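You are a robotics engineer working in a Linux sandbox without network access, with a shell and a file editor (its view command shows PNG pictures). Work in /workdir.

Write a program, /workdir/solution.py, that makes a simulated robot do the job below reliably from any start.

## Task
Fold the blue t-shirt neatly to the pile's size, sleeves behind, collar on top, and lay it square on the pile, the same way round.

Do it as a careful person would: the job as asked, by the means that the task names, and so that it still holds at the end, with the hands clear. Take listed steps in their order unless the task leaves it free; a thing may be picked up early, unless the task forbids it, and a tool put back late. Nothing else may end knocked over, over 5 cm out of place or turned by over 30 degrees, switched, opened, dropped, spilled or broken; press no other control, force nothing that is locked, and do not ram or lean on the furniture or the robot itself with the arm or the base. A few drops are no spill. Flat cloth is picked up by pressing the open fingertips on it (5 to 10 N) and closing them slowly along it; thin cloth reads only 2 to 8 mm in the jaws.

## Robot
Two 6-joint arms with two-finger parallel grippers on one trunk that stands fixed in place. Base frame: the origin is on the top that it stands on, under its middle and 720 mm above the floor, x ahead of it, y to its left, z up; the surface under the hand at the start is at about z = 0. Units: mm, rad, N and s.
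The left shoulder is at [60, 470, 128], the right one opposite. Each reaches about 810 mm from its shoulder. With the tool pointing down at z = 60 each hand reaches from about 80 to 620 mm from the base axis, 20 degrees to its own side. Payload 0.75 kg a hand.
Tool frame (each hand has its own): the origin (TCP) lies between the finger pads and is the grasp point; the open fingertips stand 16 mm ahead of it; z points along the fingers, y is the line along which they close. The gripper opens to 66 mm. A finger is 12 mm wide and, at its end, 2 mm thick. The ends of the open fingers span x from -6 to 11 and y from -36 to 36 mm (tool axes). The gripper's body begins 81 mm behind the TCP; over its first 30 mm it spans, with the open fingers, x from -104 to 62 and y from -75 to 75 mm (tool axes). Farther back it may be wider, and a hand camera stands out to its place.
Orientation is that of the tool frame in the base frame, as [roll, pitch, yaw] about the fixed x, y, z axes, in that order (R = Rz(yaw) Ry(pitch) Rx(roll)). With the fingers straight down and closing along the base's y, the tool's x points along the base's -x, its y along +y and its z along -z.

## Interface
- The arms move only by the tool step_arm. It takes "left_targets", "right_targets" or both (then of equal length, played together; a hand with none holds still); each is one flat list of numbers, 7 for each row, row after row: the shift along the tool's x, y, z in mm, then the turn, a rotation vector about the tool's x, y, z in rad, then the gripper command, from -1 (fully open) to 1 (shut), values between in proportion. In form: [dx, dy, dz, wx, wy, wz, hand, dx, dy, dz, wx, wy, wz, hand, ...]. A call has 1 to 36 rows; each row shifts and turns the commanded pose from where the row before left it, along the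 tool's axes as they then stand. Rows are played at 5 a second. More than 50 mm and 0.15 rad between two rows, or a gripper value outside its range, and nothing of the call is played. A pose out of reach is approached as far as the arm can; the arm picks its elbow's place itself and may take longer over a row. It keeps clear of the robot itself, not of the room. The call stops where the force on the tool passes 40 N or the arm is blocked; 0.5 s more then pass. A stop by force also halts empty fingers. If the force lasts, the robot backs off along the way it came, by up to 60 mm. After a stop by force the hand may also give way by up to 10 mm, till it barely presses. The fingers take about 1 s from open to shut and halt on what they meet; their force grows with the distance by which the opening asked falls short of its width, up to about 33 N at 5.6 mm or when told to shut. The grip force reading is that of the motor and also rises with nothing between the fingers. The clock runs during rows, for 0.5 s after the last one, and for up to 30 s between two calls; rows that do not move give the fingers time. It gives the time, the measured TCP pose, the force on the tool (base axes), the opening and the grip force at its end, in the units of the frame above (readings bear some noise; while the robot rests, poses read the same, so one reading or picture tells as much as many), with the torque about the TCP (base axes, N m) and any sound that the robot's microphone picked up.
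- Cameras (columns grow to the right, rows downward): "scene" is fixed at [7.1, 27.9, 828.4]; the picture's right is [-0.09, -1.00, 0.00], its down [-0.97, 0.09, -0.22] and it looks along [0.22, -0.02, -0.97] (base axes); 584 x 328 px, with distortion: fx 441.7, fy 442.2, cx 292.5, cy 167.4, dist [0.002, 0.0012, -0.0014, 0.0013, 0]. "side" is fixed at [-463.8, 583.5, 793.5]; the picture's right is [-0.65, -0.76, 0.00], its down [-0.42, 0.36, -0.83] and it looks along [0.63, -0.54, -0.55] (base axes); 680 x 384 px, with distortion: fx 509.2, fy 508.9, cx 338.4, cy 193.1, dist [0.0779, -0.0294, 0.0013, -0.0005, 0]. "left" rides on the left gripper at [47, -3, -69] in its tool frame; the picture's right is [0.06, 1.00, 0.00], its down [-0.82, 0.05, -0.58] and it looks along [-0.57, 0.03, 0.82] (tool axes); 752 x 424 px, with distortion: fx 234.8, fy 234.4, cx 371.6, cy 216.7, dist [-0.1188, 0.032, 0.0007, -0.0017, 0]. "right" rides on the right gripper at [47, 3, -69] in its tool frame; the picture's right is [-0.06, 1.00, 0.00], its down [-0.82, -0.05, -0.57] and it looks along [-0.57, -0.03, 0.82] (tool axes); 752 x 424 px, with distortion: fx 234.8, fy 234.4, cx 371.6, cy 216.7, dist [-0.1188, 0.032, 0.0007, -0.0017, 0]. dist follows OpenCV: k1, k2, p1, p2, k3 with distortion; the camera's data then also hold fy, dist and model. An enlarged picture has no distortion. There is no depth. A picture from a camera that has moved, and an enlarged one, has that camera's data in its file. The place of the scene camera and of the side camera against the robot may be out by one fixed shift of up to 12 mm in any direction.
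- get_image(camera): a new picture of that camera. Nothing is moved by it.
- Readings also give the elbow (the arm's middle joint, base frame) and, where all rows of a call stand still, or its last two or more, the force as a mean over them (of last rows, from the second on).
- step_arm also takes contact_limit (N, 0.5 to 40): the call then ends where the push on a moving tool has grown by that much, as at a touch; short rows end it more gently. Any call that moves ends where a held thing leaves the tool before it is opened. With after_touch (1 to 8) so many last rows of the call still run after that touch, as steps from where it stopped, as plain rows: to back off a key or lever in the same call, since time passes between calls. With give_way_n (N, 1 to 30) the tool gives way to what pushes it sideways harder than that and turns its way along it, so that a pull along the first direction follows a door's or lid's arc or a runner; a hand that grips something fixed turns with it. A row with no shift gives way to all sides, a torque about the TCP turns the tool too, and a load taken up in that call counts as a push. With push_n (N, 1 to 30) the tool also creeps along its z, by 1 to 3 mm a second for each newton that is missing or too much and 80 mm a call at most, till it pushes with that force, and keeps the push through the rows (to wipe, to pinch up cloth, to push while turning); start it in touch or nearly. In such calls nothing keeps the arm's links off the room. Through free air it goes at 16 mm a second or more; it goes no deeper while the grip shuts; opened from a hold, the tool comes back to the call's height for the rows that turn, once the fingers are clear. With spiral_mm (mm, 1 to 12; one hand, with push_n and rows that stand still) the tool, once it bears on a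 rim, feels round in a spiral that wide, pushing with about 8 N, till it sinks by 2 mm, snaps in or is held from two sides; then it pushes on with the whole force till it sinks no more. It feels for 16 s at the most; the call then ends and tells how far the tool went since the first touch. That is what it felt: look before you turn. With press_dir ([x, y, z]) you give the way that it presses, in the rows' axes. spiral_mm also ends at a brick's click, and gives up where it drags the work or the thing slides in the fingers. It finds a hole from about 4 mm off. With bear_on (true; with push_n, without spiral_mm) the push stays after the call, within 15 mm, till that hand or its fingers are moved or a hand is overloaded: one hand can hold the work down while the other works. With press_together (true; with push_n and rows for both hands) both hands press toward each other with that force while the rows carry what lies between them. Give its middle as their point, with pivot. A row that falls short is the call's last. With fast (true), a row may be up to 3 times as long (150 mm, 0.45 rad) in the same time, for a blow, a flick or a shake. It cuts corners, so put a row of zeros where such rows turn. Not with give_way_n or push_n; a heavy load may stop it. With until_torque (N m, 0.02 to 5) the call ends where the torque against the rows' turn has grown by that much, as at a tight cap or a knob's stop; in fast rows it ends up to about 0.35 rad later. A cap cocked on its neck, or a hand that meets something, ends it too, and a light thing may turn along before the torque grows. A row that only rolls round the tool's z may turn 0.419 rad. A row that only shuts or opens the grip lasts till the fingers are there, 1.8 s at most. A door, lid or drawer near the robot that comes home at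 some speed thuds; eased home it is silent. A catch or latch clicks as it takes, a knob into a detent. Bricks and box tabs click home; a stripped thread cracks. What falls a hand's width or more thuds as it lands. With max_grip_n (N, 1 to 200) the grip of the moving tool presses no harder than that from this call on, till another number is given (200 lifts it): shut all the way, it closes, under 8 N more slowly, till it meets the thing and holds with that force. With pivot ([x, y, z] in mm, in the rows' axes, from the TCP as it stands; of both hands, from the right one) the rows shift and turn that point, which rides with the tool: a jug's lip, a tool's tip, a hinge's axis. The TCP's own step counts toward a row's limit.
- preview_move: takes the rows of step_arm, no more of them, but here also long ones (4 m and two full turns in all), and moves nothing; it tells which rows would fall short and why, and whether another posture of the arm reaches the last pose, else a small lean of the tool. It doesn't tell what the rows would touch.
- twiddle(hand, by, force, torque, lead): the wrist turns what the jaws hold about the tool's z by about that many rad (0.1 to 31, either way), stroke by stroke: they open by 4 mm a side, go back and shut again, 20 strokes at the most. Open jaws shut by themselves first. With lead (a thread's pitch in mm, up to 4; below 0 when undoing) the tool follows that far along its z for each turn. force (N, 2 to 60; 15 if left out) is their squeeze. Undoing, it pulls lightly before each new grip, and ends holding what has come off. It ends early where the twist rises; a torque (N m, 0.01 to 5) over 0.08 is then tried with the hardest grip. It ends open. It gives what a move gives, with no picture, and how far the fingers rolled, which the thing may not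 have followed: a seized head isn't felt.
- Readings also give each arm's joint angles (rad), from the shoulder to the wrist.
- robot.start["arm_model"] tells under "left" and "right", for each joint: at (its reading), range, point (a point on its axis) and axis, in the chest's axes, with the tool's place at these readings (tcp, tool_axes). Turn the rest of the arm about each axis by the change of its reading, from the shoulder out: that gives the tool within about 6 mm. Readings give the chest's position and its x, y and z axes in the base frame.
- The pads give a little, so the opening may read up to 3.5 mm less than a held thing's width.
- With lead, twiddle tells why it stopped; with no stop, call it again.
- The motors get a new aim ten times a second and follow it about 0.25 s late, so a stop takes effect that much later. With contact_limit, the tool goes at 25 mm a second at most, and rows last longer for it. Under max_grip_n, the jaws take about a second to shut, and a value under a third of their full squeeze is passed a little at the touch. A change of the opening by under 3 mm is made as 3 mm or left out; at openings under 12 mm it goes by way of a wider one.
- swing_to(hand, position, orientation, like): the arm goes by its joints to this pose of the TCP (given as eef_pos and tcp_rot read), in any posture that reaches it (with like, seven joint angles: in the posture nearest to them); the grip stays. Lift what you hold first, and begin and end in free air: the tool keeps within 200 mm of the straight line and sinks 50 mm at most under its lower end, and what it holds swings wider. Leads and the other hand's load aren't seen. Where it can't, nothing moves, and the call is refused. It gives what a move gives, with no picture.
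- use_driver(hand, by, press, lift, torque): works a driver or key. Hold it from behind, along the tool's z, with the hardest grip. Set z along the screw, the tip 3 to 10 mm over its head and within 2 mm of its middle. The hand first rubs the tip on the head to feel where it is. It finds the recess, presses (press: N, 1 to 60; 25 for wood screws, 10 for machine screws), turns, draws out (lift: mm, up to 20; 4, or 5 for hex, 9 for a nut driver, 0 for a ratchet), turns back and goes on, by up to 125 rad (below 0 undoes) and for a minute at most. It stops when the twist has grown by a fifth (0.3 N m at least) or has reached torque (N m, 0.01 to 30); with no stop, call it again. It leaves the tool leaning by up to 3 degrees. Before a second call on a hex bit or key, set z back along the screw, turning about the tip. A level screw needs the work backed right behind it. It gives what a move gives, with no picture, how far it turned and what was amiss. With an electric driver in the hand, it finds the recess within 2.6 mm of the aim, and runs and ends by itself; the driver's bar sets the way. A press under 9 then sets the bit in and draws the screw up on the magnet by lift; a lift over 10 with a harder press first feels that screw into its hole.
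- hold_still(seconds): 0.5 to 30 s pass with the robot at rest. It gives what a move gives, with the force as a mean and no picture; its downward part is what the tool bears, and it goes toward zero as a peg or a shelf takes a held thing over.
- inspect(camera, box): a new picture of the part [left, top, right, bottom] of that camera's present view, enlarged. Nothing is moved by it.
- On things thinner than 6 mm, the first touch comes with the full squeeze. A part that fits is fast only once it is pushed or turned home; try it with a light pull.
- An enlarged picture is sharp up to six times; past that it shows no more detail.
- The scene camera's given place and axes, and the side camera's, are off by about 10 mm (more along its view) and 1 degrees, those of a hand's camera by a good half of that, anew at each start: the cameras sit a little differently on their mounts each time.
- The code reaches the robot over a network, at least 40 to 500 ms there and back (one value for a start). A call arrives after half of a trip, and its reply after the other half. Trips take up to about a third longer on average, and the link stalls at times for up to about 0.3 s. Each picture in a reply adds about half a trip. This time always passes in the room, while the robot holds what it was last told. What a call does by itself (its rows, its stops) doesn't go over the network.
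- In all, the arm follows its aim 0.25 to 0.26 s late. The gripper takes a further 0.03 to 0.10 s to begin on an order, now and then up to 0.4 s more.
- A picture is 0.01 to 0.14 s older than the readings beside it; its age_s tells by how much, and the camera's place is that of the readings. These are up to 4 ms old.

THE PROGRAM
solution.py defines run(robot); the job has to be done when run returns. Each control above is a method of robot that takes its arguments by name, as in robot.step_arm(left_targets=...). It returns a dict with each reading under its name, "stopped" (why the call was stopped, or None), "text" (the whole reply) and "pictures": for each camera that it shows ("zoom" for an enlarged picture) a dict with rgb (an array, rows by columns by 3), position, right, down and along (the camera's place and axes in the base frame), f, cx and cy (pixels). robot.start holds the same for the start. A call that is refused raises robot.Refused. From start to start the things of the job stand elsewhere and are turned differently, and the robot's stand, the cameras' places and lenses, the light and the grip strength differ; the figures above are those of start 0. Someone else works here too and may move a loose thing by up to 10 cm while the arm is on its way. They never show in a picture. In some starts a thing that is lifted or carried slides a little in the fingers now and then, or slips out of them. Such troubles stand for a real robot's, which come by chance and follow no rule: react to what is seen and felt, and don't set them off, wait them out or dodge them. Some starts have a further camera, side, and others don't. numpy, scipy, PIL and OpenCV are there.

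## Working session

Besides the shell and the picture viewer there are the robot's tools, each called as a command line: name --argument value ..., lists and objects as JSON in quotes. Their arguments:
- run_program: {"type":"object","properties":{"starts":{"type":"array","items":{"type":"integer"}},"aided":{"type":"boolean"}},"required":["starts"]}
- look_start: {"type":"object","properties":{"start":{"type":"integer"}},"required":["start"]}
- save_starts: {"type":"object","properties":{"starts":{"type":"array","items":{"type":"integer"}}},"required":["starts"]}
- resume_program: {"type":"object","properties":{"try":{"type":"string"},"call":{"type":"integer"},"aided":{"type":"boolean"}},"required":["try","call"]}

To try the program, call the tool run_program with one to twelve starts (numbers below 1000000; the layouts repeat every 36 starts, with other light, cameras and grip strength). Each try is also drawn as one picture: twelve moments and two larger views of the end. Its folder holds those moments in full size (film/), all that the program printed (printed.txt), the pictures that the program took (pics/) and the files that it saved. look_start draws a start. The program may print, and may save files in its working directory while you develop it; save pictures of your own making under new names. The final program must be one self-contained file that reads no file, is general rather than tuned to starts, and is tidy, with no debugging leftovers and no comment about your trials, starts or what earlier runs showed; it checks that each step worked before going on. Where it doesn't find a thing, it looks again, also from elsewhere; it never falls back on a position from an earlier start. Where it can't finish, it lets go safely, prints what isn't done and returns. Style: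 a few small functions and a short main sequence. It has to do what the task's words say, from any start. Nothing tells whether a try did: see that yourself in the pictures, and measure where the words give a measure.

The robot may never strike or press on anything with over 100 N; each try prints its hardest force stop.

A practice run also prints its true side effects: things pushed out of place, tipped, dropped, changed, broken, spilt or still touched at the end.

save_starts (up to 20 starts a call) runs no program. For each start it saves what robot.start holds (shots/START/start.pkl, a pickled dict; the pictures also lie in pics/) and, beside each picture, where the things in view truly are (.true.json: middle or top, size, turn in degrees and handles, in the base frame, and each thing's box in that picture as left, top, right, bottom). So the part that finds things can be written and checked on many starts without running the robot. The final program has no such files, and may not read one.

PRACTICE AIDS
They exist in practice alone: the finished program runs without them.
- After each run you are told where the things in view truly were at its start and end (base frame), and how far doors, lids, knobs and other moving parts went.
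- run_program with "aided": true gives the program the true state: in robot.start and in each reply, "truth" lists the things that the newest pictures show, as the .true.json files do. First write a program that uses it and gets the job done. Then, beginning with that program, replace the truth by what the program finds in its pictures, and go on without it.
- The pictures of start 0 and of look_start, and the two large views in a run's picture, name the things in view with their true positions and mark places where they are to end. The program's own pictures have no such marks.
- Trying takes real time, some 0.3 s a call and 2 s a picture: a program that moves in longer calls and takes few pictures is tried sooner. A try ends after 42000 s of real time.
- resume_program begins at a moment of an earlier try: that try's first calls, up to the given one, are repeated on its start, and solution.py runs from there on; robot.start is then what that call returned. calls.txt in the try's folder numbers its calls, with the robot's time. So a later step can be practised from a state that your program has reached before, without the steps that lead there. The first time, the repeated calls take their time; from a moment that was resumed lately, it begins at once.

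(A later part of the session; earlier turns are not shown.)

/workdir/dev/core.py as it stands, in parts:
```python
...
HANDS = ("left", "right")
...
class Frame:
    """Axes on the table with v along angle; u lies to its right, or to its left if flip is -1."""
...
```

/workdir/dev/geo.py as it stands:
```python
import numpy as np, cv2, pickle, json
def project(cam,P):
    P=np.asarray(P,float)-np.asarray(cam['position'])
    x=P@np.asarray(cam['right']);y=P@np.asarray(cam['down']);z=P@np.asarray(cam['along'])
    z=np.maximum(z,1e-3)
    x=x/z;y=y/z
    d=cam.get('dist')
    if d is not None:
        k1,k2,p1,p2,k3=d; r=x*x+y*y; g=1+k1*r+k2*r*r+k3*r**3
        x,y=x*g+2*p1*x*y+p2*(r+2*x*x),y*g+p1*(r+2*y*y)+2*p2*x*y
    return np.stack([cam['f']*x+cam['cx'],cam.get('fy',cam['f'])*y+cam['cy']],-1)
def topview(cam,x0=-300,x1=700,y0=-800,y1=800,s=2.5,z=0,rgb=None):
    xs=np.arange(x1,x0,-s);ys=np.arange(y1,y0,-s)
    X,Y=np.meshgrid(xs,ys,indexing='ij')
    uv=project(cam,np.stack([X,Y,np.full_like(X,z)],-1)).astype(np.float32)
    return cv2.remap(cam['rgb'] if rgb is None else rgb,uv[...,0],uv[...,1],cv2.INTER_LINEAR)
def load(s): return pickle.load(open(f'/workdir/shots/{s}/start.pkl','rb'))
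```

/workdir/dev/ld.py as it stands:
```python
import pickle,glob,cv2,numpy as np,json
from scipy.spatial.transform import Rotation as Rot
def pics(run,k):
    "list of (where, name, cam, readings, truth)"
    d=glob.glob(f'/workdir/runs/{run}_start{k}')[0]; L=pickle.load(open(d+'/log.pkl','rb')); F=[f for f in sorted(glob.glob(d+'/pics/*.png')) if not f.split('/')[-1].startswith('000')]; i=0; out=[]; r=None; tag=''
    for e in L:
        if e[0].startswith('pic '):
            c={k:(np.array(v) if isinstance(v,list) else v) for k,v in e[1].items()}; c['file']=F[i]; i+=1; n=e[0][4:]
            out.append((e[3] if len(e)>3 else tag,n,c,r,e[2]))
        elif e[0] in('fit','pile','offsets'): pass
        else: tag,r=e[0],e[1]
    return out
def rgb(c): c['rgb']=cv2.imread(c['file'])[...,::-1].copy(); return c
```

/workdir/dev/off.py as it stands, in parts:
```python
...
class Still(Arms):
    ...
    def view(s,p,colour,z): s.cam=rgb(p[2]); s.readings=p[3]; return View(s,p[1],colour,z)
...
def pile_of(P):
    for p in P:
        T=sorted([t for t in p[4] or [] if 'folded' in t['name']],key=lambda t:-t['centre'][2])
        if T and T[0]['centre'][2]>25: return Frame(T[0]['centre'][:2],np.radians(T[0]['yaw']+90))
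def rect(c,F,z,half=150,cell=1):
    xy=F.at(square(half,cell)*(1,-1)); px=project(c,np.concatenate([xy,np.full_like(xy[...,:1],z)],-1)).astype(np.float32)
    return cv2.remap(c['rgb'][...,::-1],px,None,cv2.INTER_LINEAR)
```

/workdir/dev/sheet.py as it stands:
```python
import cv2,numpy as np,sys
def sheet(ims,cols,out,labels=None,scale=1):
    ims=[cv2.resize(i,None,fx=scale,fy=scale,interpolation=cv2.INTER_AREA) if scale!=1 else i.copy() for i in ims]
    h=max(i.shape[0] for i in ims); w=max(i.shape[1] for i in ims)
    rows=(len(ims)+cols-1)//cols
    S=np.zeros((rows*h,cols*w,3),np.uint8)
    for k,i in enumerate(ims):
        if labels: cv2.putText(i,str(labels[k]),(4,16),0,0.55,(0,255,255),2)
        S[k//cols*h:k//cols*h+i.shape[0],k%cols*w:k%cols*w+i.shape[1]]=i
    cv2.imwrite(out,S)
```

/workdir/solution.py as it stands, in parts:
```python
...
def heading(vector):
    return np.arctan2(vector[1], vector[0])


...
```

run_program --starts '[1,2,4,7,12,13,17,20,26,28,29,32]' --aided true

```text
start 1: the program ran to its end; ended at 188 s after 117 calls; force stops 0; side effects: none; picture: runs/020_start1/film.png
truly, at the start (base frame, mm): blue t-shirt middle [262.0, 71.0, 25.0], its own corners (two of the hem, then the upper outer ends) [[223.0, 80.0, 2.0], [270.0, 37.0, 39.0], [299.0, -32.0, 18.0], [197.0, 168.0, 1.0]], the middle of its top edge [388.0, 35.0, 5.0], 22% lying open; folded t-shirt middle [222.0, -250.0, 31.0], turned -65.0 degrees; folded t-shirt middle [229.0, -244.0, 10.0], turned -68.0 degrees
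truly, at the end (base frame, mm): blue t-shirt middle [208.0, -256.0, 57.0], its own corners (two of the hem, then the upper outer ends) [[279.0, -179.0, 46.0], [308.0, -280.0, 48.0], [252.0, -213.0, 60.0], [281.0, -223.0, 48.0]], the middle of its top edge [311.0, -211.0, 43.0], 28% lying open; folded t-shirt middle [212.0, -261.0, 31.0], turned -64.0 degrees; folded t-shirt middle [226.0, -247.0, 10.0], turned -67.0 degrees

start 2: the program ran to its end; ended at 233 s after 117 calls; force stops 0; side effects: none; picture: runs/020_start2/film.png
truly, at the start (base frame, mm): blue t-shirt middle [245.0, 20.0, 25.0], its own corners (two of the hem, then the upper outer ends) [[205.0, 24.0, 2.0], [257.0, -13.0, 39.0], [294.0, -79.0, 18.0], [169.0, 108.0, 1.0]], the middle of its top edge [375.0, -3.0, 5.0], 22% lying open; folded t-shirt middle [219.0, -260.0, 31.0], turned -80.0 degrees; folded t-shirt middle [230.0, -248.0, 10.0], turned -83.0 degrees
truly, at the end (base frame, mm): blue t-shirt middle [198.0, -264.0, 55.0], its own corners (two of the hem, then the upper outer ends) [[284.0, -195.0, 47.0], [285.0, -298.0, 51.0], [247.0, -302.0, 71.0], [262.0, -269.0, 69.0]], the middle of its top edge [311.0, -260.0, 43.0], 29% lying open; folded t-shirt middle [219.0, -260.0, 31.0], turned -80.0 degrees; folded t-shirt middle [230.0, -248.0, 10.0], turned -83.0 degrees

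start 4: the program ran to its end; ended at 204 s after 123 calls; force stops 0; side effects: none; picture: runs/020_start4/film.png
truly, at the start (base frame, mm): blue t-shirt middle [202.0, -61.0, 25.0], its own corners (two of the hem, then the upper outer ends) [[240.0, -75.0, 2.0], [199.0, -27.0, 39.0], [178.0, 46.0, 18.0], [255.0, -166.0, 1.0]], the middle of its top edge [82.0, -9.0, 5.0], 22% lying open; folded t-shirt middle [163.0, 210.0, 31.0], turned 91.0 degrees
truly, at the end (base frame, mm): blue t-shirt middle [177.0, 207.0, 54.0], its own corners (two of the hem, then the upper outer ends) [[92.0, 129.0, 50.0], [94.0, 278.0, 50.0], [101.0, 206.0, 49.0], [144.0, 205.0, 59.0]], the middle of its top edge [62.0, 196.0, 43.0], 32% lying open; folded t-shirt middle [163.0, 210.0, 31.0], turned 91.0 degrees; folded t-shirt middle [153.0, 206.0, 10.0], turned 88.0 degrees

start 7: the program ran to its end; ended at 195 s after 117 calls; force stops 0; side effects: none; picture: runs/020_start7/film.png
truly, at the start (base frame, mm): blue t-shirt middle [247.0, 34.0, 25.0], its own corners (two of the hem, then the upper outer ends) [[206.0, 35.0, 2.0], [260.0, 2.0, 39.0], [302.0, -60.0, 18.0], [164.0, 117.0, 1.0]], the middle of its top edge [377.0, 22.0, 5.0], 22% lying open; folded t-shirt middle [250.0, -294.0, 31.0], turned -67.0 degrees; folded t-shirt middle [258.0, -287.0, 10.0], turned -69.0 degrees
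truly, at the end (base frame, mm): blue t-shirt middle [238.0, -305.0, 59.0], its own corners (two of the hem, then the upper outer ends) [[316.0, -262.0, 63.0], [337.0, -339.0, 51.0], [310.0, -286.0, 69.0], [295.0, -293.0, 59.0]], the middle of its top edge [334.0, -246.0, 43.0], 27% lying open; folded t-shirt middle [250.0, -294.0, 31.0], turned -67.0 degrees; folded t-shirt middle [258.0, -287.0, 10.0], turned -69.0 degrees

start 12: the program ran to its end; ended at 194 s after 117 calls; force stops 0; side effects: none; picture: runs/020_start12/film.png
truly, at the start (base frame, mm): blue t-shirt middle [253.0, 76.0, 25.0], its own corners (two of the hem, then the upper outer ends) [[213.0, 73.0, 2.0], [270.0, 45.0, 39.0], [318.0, -13.0, 18.0], [164.0, 151.0, 1.0]], the middle of its top edge [385.0, 76.0, 5.0], 23% lying open; folded t-shirt middle [144.0, -208.0, 31.0], turned -112.0 degrees; folded t-shirt middle [153.0, -204.0, 10.0], turned -115.0 degrees
truly, at the end (base frame, mm): blue t-shirt middle [131.0, -205.0, 55.0], its own corners (two of the hem, then the upper outer ends) [[220.0, -217.0, 58.0], [181.0, -290.0, 56.0], [175.0, -262.0, 57.0], [192.0, -240.0, 66.0]], the middle of its top edge [237.0, -245.0, 43.0], 30% lying open; folded t-shirt middle [142.0, -209.0, 31.0], turned -113.0 degrees; folded t-shirt middle [153.0, -204.0, 10.0], turned -115.0 degrees

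start 13: the program ran to its end; ended at 187 s after 121 calls; force stops 0; side effects: none; picture: runs/020_start13/film.png
truly, at the start (base frame, mm): blue t-shirt middle [146.0, 108.0, 25.0], its own corners (two of the hem, then the upper outer ends) [[107.0, 117.0, 2.0], [154.0, 74.0, 39.0], [183.0, 5.0, 18.0], [80.0, 205.0, 1.0]], the middle of its top edge [272.0, 72.0, 5.0], 23% lying open; folded t-shirt middle [201.0, -182.0, 31.0], turned -57.0 degrees; folded t-shirt middle [206.0, -177.0, 10.0], turned -60.0 degrees
truly, at the end (base frame, mm): blue t-shirt middle [186.0, -180.0, 50.0], its own corners (two of the hem, then the upper outer ends) [[172.0, -28.0, 3.0], [310.0, -196.0, 49.0], [230.0, -153.0, 54.0], [231.0, -117.0, 54.0]], the middle of its top edge [285.0, -124.0, 42.0], 33% lying open; folded t-shirt middle [191.0, -188.0, 31.0], turned -58.0 degrees; folded t-shirt middle [198.0, -182.0, 10.0], turned -60.0 degrees

start 17: the program ran to its end; ended at 251 s after 145 calls; force stops 0; side effects: none; picture: runs/020_start17/film.png
truly, at the start (base frame, mm): blue t-shirt middle [286.0, 87.0, 25.0], its own corners (two of the hem, then the upper outer ends) [[247.0, 96.0, 2.0], [293.0, 53.0, 39.0], [322.0, -16.0, 18.0], [221.0, 185.0, 1.0]], the middle of its top edge [412.0, 49.0, 5.0], 23% lying open; folded t-shirt middle [220.0, -252.0, 31.0], turned -56.0 degrees; folded t-shirt middle [225.0, -247.0, 10.0], turned -59.0 degrees
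truly, at the end (base frame, mm): blue t-shirt middle [195.0, -273.0, 58.0], its own corners (two of the hem, then the upper outer ends) [[238.0, -181.0, 61.0], [290.0, -278.0, 61.0], [283.0, -287.0, 69.0], [250.0, -251.0, 61.0]], the middle of its top edge [288.0, -207.0, 43.0], 27% lying open; folded t-shirt middle [211.0, -261.0, 31.0], turned -54.0 degrees; folded t-shirt middle [219.0, -252.0, 10.0], turned -58.0 degrees

start 20: the program ran to its end; ended at 203 s after 125 calls; force stops 0; side effects: stamped tee is still touched; picture: runs/020_start20/film.png
truly, at the start (base frame, mm): blue t-shirt middle [230.0, -15.0, 25.0], its own corners (two of the hem, then the upper outer ends) [[266.0, -33.0, 2.0], [231.0, 20.0, 39.0], [221.0, 94.0, 18.0], [269.0, -125.0, 1.0]], the middle of its top edge [117.0, 52.0, 5.0], 23% lying open; folded t-shirt middle [230.0, 285.0, 31.0], turned 103.0 degrees; folded t-shirt middle [220.0, 273.0, 10.0], turned 101.0 degrees
truly, at the end (base frame, mm): blue t-shirt middle [240.0, 312.0, 55.0], its own corners (two of the hem, then the upper outer ends) [[182.0, 261.0, 47.0], [149.0, 344.0, 48.0], [131.0, 362.0, 16.0], [184.0, 283.0, 58.0]], the middle of its top edge [120.0, 260.0, 54.0], 31% lying open; folded t-shirt middle [230.0, 285.0, 31.0], turned 103.0 degrees; folded t-shirt middle [220.0, 273.0, 10.0], turned 101.0 degrees

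start 26: the program ran to its end; ended at 236 s after 121 calls; force stops 0; side effects: none; picture: runs/020_start26/film.png
truly, at the start (base frame, mm): blue t-shirt middle [175.0, -92.0, 25.0], its own corners (two of the hem, then the upper outer ends) [[206.0, -119.0, 2.0], [185.0, -59.0, 39.0], [193.0, 16.0, 18.0], [186.0, -209.0, 1.0]], the middle of its top edge [82.0, 0.0, 5.0], 22% lying open; folded t-shirt middle [235.0, 181.0, 31.0], turned 83.0 degrees; folded t-shirt middle [225.0, 184.0, 10.0], turned 81.0 degrees
truly, at the end (base frame, mm): blue t-shirt middle [253.0, 189.0, 53.0], its own corners (two of the hem, then the upper outer ends) [[159.0, 137.0, 47.0], [169.0, 248.0, 51.0], [206.0, 286.0, 21.0], [188.0, 144.0, 54.0]], the middle of its top edge [140.0, 218.0, 43.0], 31% lying open; folded t-shirt middle [235.0, 181.0, 31.0], turned 83.0 degrees; folded t-shirt middle [225.0, 184.0, 10.0], turned 81.0 degrees

start 28: the program ran to its end; ended at 193 s after 117 calls; force stops 0; side effects: none; picture: runs/020_start28/film.png
truly, at the start (base frame, mm): blue t-shirt middle [178.0, -77.0, 25.0], its own corners (two of the hem, then the upper outer ends) [[213.0, -97.0, 2.0], [180.0, -42.0, 39.0], [172.0, 32.0, 18.0], [212.0, -189.0, 1.0]], the middle of its top edge [68.0, -6.0, 5.0], 22% lying open; folded t-shirt middle [273.0, 261.0, 31.0], turned 65.0 degrees; folded t-shirt middle [264.0, 257.0, 10.0], turned 63.0 degrees
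truly, at the end (base frame, mm): blue t-shirt middle [290.0, 259.0, 56.0], its own corners (two of the hem, then the upper outer ends) [[192.0, 256.0, 54.0], [231.0, 367.0, 51.0], [236.0, 331.0, 48.0], [242.0, 286.0, 59.0]], the middle of its top edge [181.0, 301.0, 48.0], 29% lying open; folded t-shirt middle [273.0, 261.0, 31.0], turned 65.0 degrees; folded t-shirt middle [264.0, 257.0, 10.0], turned 63.0 degrees

start 29: the program ran to its end; ended at 204 s after 125 calls; force stops 0; side effects: none; picture: runs/020_start29/film.png
truly, at the start (base frame, mm): blue t-shirt middle [203.0, -7.0, 25.0], its own corners (two of the hem, then the upper outer ends) [[240.0, -23.0, 2.0], [202.0, 28.0, 39.0], [186.0, 101.0, 18.0], [249.0, -114.0, 1.0]], the middle of its top edge [86.0, 52.0, 5.0], 23% lying open; folded t-shirt middle [243.0, 286.0, 31.0], turned 114.0 degrees; folded t-shirt middle [235.0, 279.0, 10.0], turned 112.0 degrees
truly, at the end (base frame, mm): blue t-shirt middle [241.0, 303.0, 56.0], its own corners (two of the hem, then the upper outer ends) [[181.0, 223.0, 44.0], [145.0, 318.0, 48.0], [188.0, 278.0, 58.0], [207.0, 276.0, 65.0]], the middle of its top edge [126.0, 256.0, 60.0], 32% lying open; folded t-shirt middle [243.0, 286.0, 31.0], turned 114.0 degrees; folded t-shirt middle [235.0, 279.0, 10.0], turned 112.0 degrees

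start 32: the program ran to its end; ended at 210 s after 123 calls; force stops 0; side effects: none; picture: runs/020_start32/film.png
truly, at the start (base frame, mm): blue t-shirt middle [210.0, -68.0, 25.0], its own corners (two of the hem, then the upper outer ends) [[246.0, -87.0, 2.0], [213.0, -33.0, 39.0], [204.0, 41.0, 18.0], [247.0, -179.0, 1.0]], the middle of its top edge [99.0, 2.0, 5.0], 22% lying open; folded t-shirt middle [153.0, 180.0, 31.0], turned 81.0 degrees; folded t-shirt middle [143.0, 183.0, 10.0], turned 78.0 degrees
truly, at the end (base frame, mm): blue t-shirt middle [164.0, 179.0, 53.0], its own corners (two of the hem, then the upper outer ends) [[57.0, 84.0, 27.0], [92.0, 273.0, 49.0], [108.0, 189.0, 54.0], [85.0, 141.0, 50.0]], the middle of its top edge [62.0, 222.0, 43.0], 31% lying open; folded t-shirt middle [153.0, 180.0, 31.0], turned 80.0 degrees; folded t-shirt middle [143.0, 183.0, 10.0], turned 78.0 degrees
```

```bash
cd /workdir/dev; cat > endv.py <<'EOF'
from off import *
run=sys.argv[1]; ims=[];lab=[]
for d in sorted(glob.glob(f'/workdir/runs/{run}_*'),key=lambda d:int(d.split('start')[-1])):
    k=d.split('start')[-1]
    if len(sys.argv)>2 and k not in sys.argv[2].split(','): continue
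    P=pics(run,k); L=pickle.load(open(d+'/log.pkl','rb')); S=Still(); O=[e[1] for e in L if e[0]=='offsets']
    if O: S.offsets=O[-1]
    Q=[p for p in P if '_finish' in p[0] and p[1] in HANDS]
    if not Q: continue
    for p in P[2:16]:
        if p[1]==Q[0][1]: S.view(p,blue,0)
    F=pile_of(P[::-1]) or Frame(*[e[1:] for e in L if e[0]=='pile'][-1]); V=S.view(Q[0],blue,55); im=rect(V.camera,F,55,160,.8)
    cv2.rectangle(im,(200-118,200-143),(200+118,200+143),(0,0,255),1); ims.append(im); lab.append(k)
sheet(ims,4,'/workdir/view/a.png',lab,1)
EOF
python3 endv.py 020; for d in ../runs/020_*; do echo $d | sed 's/.*start//'; grep -E "VOTE|PILE near|OFFSETS|^strip|TRUTH (fold|end)|Not done" $d/log.txt | cut -c1-200 | awk '!s[$0]++'; done
```

```text
1
  VOTE 0.489 0.441 scores [70 52 51 54 69 61 52 42 46 64]
  OFFSETS [-0.6  0.1  0.1  1.1  1.5  2.5 -0.3  0.6] [ 0.6 -0.1 -0.  -4.2  2.2 -1.3 -0.3  0.7]
  PILE near [ 2.4 -6.1] turn -1.0
strip [393.9 -97. ] [189.4 273.4] [298.7  97.2] 172.0 177.0 187.0
  TRUTH fold [[-14, -201, 2], [54, -210, 2], [-64, 126, 9], [62, 118, 1], [7, 214, 2]] top 26.0 corners [[97, -202], [81, 208], [-77, 203], [-83, -208]]
  TRUTH end [[-43, 96, 46], [60, 78, 48], [-25, 57, 60], [-3, 78, 48], [-1, 110, 43]] top 82.0 corners [[-83, -95], [71, -100], [95, 95], [-106, 91]]
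12
  VOTE 0.455 0.439 scores [65 42 46 43 62 55 52 45 37 61]
  OFFSETS [-0.5  0.1  0.  -1.4 -2.2  2.2 -0.5  0.6] [ 0.6  0.1  0.1 -2.   1.5 -3.8 -0.2  1. ]
  PILE near [ 5.7 -0.3] turn -1.1
strip [ 384.9 -120.1] [181.3 242.8] [284.  71.] 176.0 187.0 189.0
  TRUTH fold [[-17, -202, 2], [60, -206, 2], [-49, 129, 8], [55, 130, 1], [2, 219, 2]] top 27.0 corners [[97, -205], [79, 201], [-86, 207], [-86, -211]]
  TRUTH end [[-23, 74, 58], [60, 67, 56], [36, 50, 57], [9, 57, 66], [-4, 101, 43]] top 77.0 corners [[91, -115], [106, 82], [-100, 82], [-82, -110]]
13
  VOTE 0.510 0.463 scores [68 48 44 43 70 64 55 42 42 64]
  OFFSETS [ 0.2  0.   0.  -0.6  2.4  0.7 -0.2  0.8] [ 0.4 -0.1  0.1  0.6  1.1 -0.1 -0.1  0.2]
  PILE near [-4.4 -3.5] turn 0.2
strip [395.5 -73.2] [191.9 290.8] [290.5 115.5] 180.0 189.0 196.0
  TRUTH fold [[-55, -204, 2], [42, -196, 1], [-30, 142, 16], [42, 111, 7], [-12, 225, 2]] top 26.0 corners [[89, -197], [81, 219], [-97, 207], [-101, -206]]
  TRUTH end [[-146, 69, 3], [70, 97, 49], [-9, 52, 54], [-39, 72, 54], [-4, 114, 42]] top 73.0 corners [[-89, -105], [92, -95], [111, 97], [-146, 69]]
17
  VOTE 0.527 0.478 scores [68 48 47 44 70 69 61 48 44 60]
  OFFSETS [-0.6  0.3  0.2  2.1  0.2  1.2 -0.1  1.1] [ 0.5  0.1  0.2 -0.9 -0.8  1.8 -0.4  0.6]
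  PILE near [1.4 1.3] turn -0.1
strip [ 396.3 -100.9] [190.1 268.6] [293.7  89.2] 176.0 182.0 185.0
  TRUTH fold [[-18, -199, 1], [47, -206, 2], [-27, 126, 18], [61, 129, 1], [9, 220, 2]] top 30.0 corners [[93, -208], [76, 210], [-77, 206], [-86, -207]]
  VOTE 0.550 0.494 scores [66 42 39 40 70 67 62 45 44 65]
  OFFSETS [-0.5  0.3  0.3  1.9  0.4  1.6 -0.1  1. ] [ 0.8  0.1  0.1 -0.9 -0.9  2.2 -0.4  0.6]
  PILE near [-0.5  2. ] turn -0.4
  TRUTH end [[-49, 69, 61], [60, 54, 61], [63, 43, 69], [15, 37, 61], [2, 94, 43]] top 85.0 corners [[-78, -120], [87, -110], [78, 85], [-107, 65]]
2
  VOTE 0.511 0.489 scores [62 46 45 50 68 65 58 42 41 65]
  OFFSETS [-0.8  0.1  0.1  0.9 -1.2 -2.7  0.4  1.1] [ 0.3  0.   0.2 -1.5  0.9  0.9 -0.3  1.1]
  PILE near [ 2. -3.] turn -1.5
strip [398.  -75.8] [197.  288.6] [298.1 115.8] 193.0 188.0 193.0
  TRUTH fold [[-23, -200, 2], [61, -204, 2], [-19, 137, 17], [50, 136, 1], [2, 218, 2]] top 27.0 corners [[97, -200], [85, 210], [-94, 202], [-91, -207]]
  TRUTH end [[-53, 75, 47], [49, 58, 51], [46, 20, 71], [16, 41, 69], [16, 91, 43]] top 81.0 corners [[-84, -116], [102, -115], [99, 79], [-102, 82]]
20
  VOTE 0.520 0.459 scores [71 47 48 44 70 56 62 37 35 64]
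  OFFSETS [-0.1  0.1  0.2 -0.8 -4.1 -0.2  0.2 -0.1] [-2.1 -0.3 -0.1  3.7  1.   1.2 -0.1 -0.4]
  PILE near [-1.7 -9.1] turn 0.0
strip [ 274.4 -268.8] [310.2 144.7] [294.5 -53.7] 180.0 163.0 166.0
  TRUTH fold [[-5, -194, 2], [33, -158, 2], [-33, 124, 1], [48, 130, 19], [5, 219, 2]] top 44.0 corners [[-72, -208], [100, -184], [81, 215], [-82, 198]]
  TRUTH end [[-13, 52, 47], [76, 66, 48], [97, 79, 17], [9, 46, 58], [0, 113, 54]] top 84.0 corners [[-71, -129], [93, -106], [98, 92], [-98, 54]]
26
  VOTE 0.519 0.462 scores [72 52 48 47 64 56 53 26 39 65]
  OFFSETS [-1.3  0.1 -0.1  1.1 -1.6  0.7  0.3  0.3] [ 1.   0.2  0.  -3.3 -0.2  1.1 -0.  -0.3]
  PILE near [-0.4  1.8] turn -0.8
strip [ 268.7 -356.2] [315.9  66.2] [ 288.2 -141. ] 193.0 199.0 180.0
  TRUTH fold [[-47, -204, 2], [17, -190, 2], [-34, 100, 1], [6, 125, 6], [-3, 219, 2]] top 28.0 corners [[-82, -206], [85, -203], [82, 207], [-91, 193]]
  TRUTH end [[-53, 70, 47], [58, 74, 51], [101, 42, 21], [-42, 42, 54], [25, 99, 43]] top 76.0 corners [[85, -112], [123, 70], [-98, 74], [-101, -109]]
28
  VOTE 0.501 0.454 scores [70 46 46 37 67 48 54 28 48 64]
  OFFSETS [-0.7 -0.  -0.   1.6 -1.8  0.9  0.2  0.6] [-0.9 -0.1 -0.1  2.3  0.1  4.9  0.3  0.3]
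  PILE near [4.5 0.1] turn 1.6
strip [ 278.1 -297.2] [314.4 121.3] [293.8 -81.7] 190.0 184.0 189.0
  TRUTH fold [[-37, -194, 2], [37, -198, 1], [-51, 118, 1], [30, 148, 5], [11, 222, 2]] top 29.0 corners [[-86, -199], [96, -201], [82, 215], [-84, 208]]
  TRUTH end [[-39, 71, 54], [78, 83, 51], [48, 63, 48], [10, 39, 59], [-3, 100, 48]] top 85.0 corners [[92, -109], [90, 84], [-110, 61], [-79, -117]]
29
  VOTE 0.512 0.451 scores [67 40 44 41 65 59 64 44 48 63]
  OFFSETS [-0.1  0.  -0.   0.9 -2.1 -2.1  0.   0.5] [-0.4 -0.2 -0.1  0.1 -0.7  3.7 -0.4  0.2]
  PILE near [-2.4 -3.7] turn 1.6
strip [ 266.2 -291. ] [315.  132.2] [290.9 -76.4] 171.0 196.0 131.0
  TRUTH fold [[-8, -199, 2], [17, -139, 2], [-38, 117, 1], [40, 130, 11], [1, 220, 3]] top 33.0 corners [[-69, -215], [94, -172], [92, 206], [-92, 189]]
  TRUTH end [[-32, 82, 44], [69, 77, 48], [15, 53, 58], [6, 37, 65], [20, 119, 60]] top 86.0 corners [[-87, -102], [100, -110], [127, 82], [-89, 75]]
32
  VOTE 0.451 0.423 scores [69 48 43 40 66 38 46 38 36 48]
  OFFSETS [-0.2  0.1  0.3  3.1  2.6  1.8 -0.   0.2] [-0.1  0.   0.1  1.2  0.8 -3.4 -0.4  0.2]
  PILE near [3.4 7.8] turn -1.5
strip [ 273.7 -365.7] [314.6  48.3] [ 300.9 -151.3] 190.0 194.0 191.0
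  TRUTH fold [[-40, -190, 2], [76, -185, 2], [-51, 118, 1], [25, 120, 8], [11, 222, 2]] top 28.0 corners [[-79, -201], [91, -188], [76, 221], [-85, 206]]
  TRUTH end [[-110, 80, 27], [82, 75, 49], [2, 46, 54], [-49, 61, 50], [27, 96, 43]] top 78.0 corners [[96, -112], [117, 69], [-122, 72], [-84, -103]]
4
  VOTE 0.481 0.440 scores [65 40 42 42 67 54 56 47 39 55]
  OFFSETS [ 0.2 -0.1 -0.1 -2.4  1.5  0.5 -0.   0.8] [ 1.2  0.1  0.  -1.7 -0.4 -0.6  0.   0.3]
  PILE near [-1.2  9. ] turn 2.3
strip [ 272.  -322.5] [312.4  86.5] [ 288.3 -107.1] 194.0 192.0 190.0
  TRUTH fold [[-57, -193, 2], [48, -187, 2], [-51, 133, 2], [19, 115, 12], [-2, 221, 2]] top 28.0 corners [[-99, -202], [58, -205], [80, 213], [-79, 216]]
  TRUTH end [[-80, 72, 50], [69, 68, 50], [-3, 62, 49], [-5, 19, 59], [-12, 101, 43]] top 76.0 corners [[-92, -117], [90, -108], [114, 86], [-122, 65]]
7
  VOTE 0.519 0.492 scores [68 54 49 54 69 67 53 47 41 64]
  OFFSETS [-1.   0.5  0.3  2.3 -0.9 -0.2 -0.1  1.2] [ 0.6  0.   0.2 -4.5  1.1  2.2 -0.2  0.4]
  PILE near [ 4.6 -3.4] turn 0.1
strip [397.7 -93.6] [209.3 283.9] [294.5  96.3] 176.0 167.0 139.0
  TRUTH fold [[-4, -207, 2], [84, -197, 2], [-27, 130, 19], [64, 132, 1], [-15, 212, 2]] top 26.0 corners [[104, -197], [70, 204], [-93, 203], [-75, -215]]
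  TRUTH end [[-4, 73, 63], [75, 63, 51], [16, 58, 69], [17, 42, 59], [-11, 96, 43]] top 84.0 corners [[-67, -115], [81, -100], [96, 78], [-89, 90]]
```

View /workdir/view/a.png

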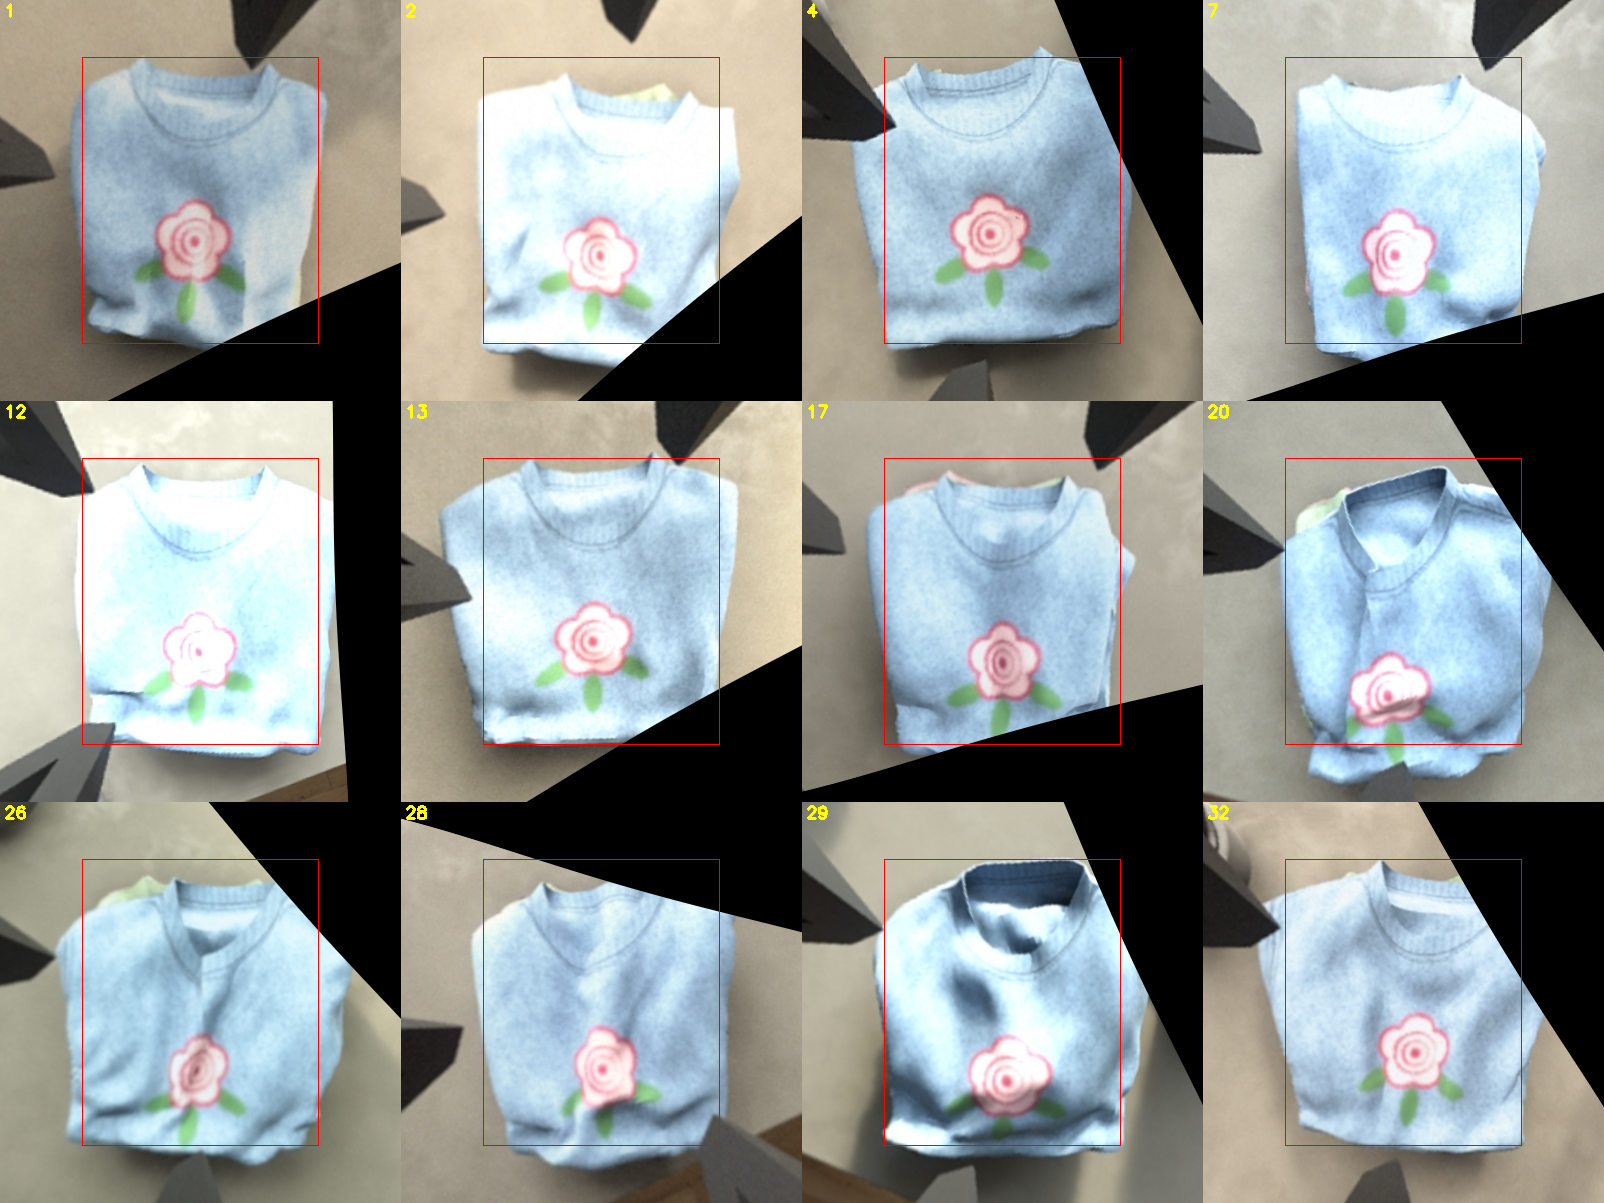

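```bash
cd /workdir/dev; ls -l --time-style=full-iso ../runs/020_start1/log.txt ../solution.py | cut -c30-; grep -h "total wall" ../runs/020_*/log.txt | tr '\n' ' '; cat > stv.py <<'EOF'
from off import *
# stv.py run stage [starts]: rectified scene views after a stage
run,stage=sys.argv[1:3]; ims=[];lab=[]
for d in sorted(glob.glob(f'/workdir/runs/{run}_*'),key=lambda d:int(d.split('start')[-1])):
    k=d.split('start')[-1]
    if len(sys.argv)>3 and k not in sys.argv[3].split(','): continue
    P=[p for p in pics(run,k) if p[1]=='scene' and '_tell' in p[0]]; p=P[int(stage)]; t=[t for t in p[4] if 'blue' in t['name']][0]
    hem=np.mean(t['own_corners'][:2],0)[:2]; neck=np.array(t['neck'][:2]); F=Frame(t['centre'][:2],heading(neck-hem))
    im=rect(rgb(p[2]),F,8,270 if stage<'2' else 240,1.35 if stage<'2' else .8); ims.append(im if stage<'2' else im[:,150:-150]); lab.append(k)
sheet(ims,4 if stage<'2' else 6,'/workdir/view/a.png',lab,1 if stage<'2' else .88)
EOF
python3 stv.py 020 2; cp ../view/a.png ../view/b.png; python3 stv.py 020 1
```

```text
9 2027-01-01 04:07:18.709332998 +0000 ../runs/020_start1/log.txt
0 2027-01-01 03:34:11.136542896 +0000 ../solution.py
total wall 1908 total wall 1987 total wall 2043 total wall 2148 total wall 2060 total wall 2308 total wall 2370 total wall 1918 total wall 2371 total wall 2218 total wall 2297 total wall 1950 
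```

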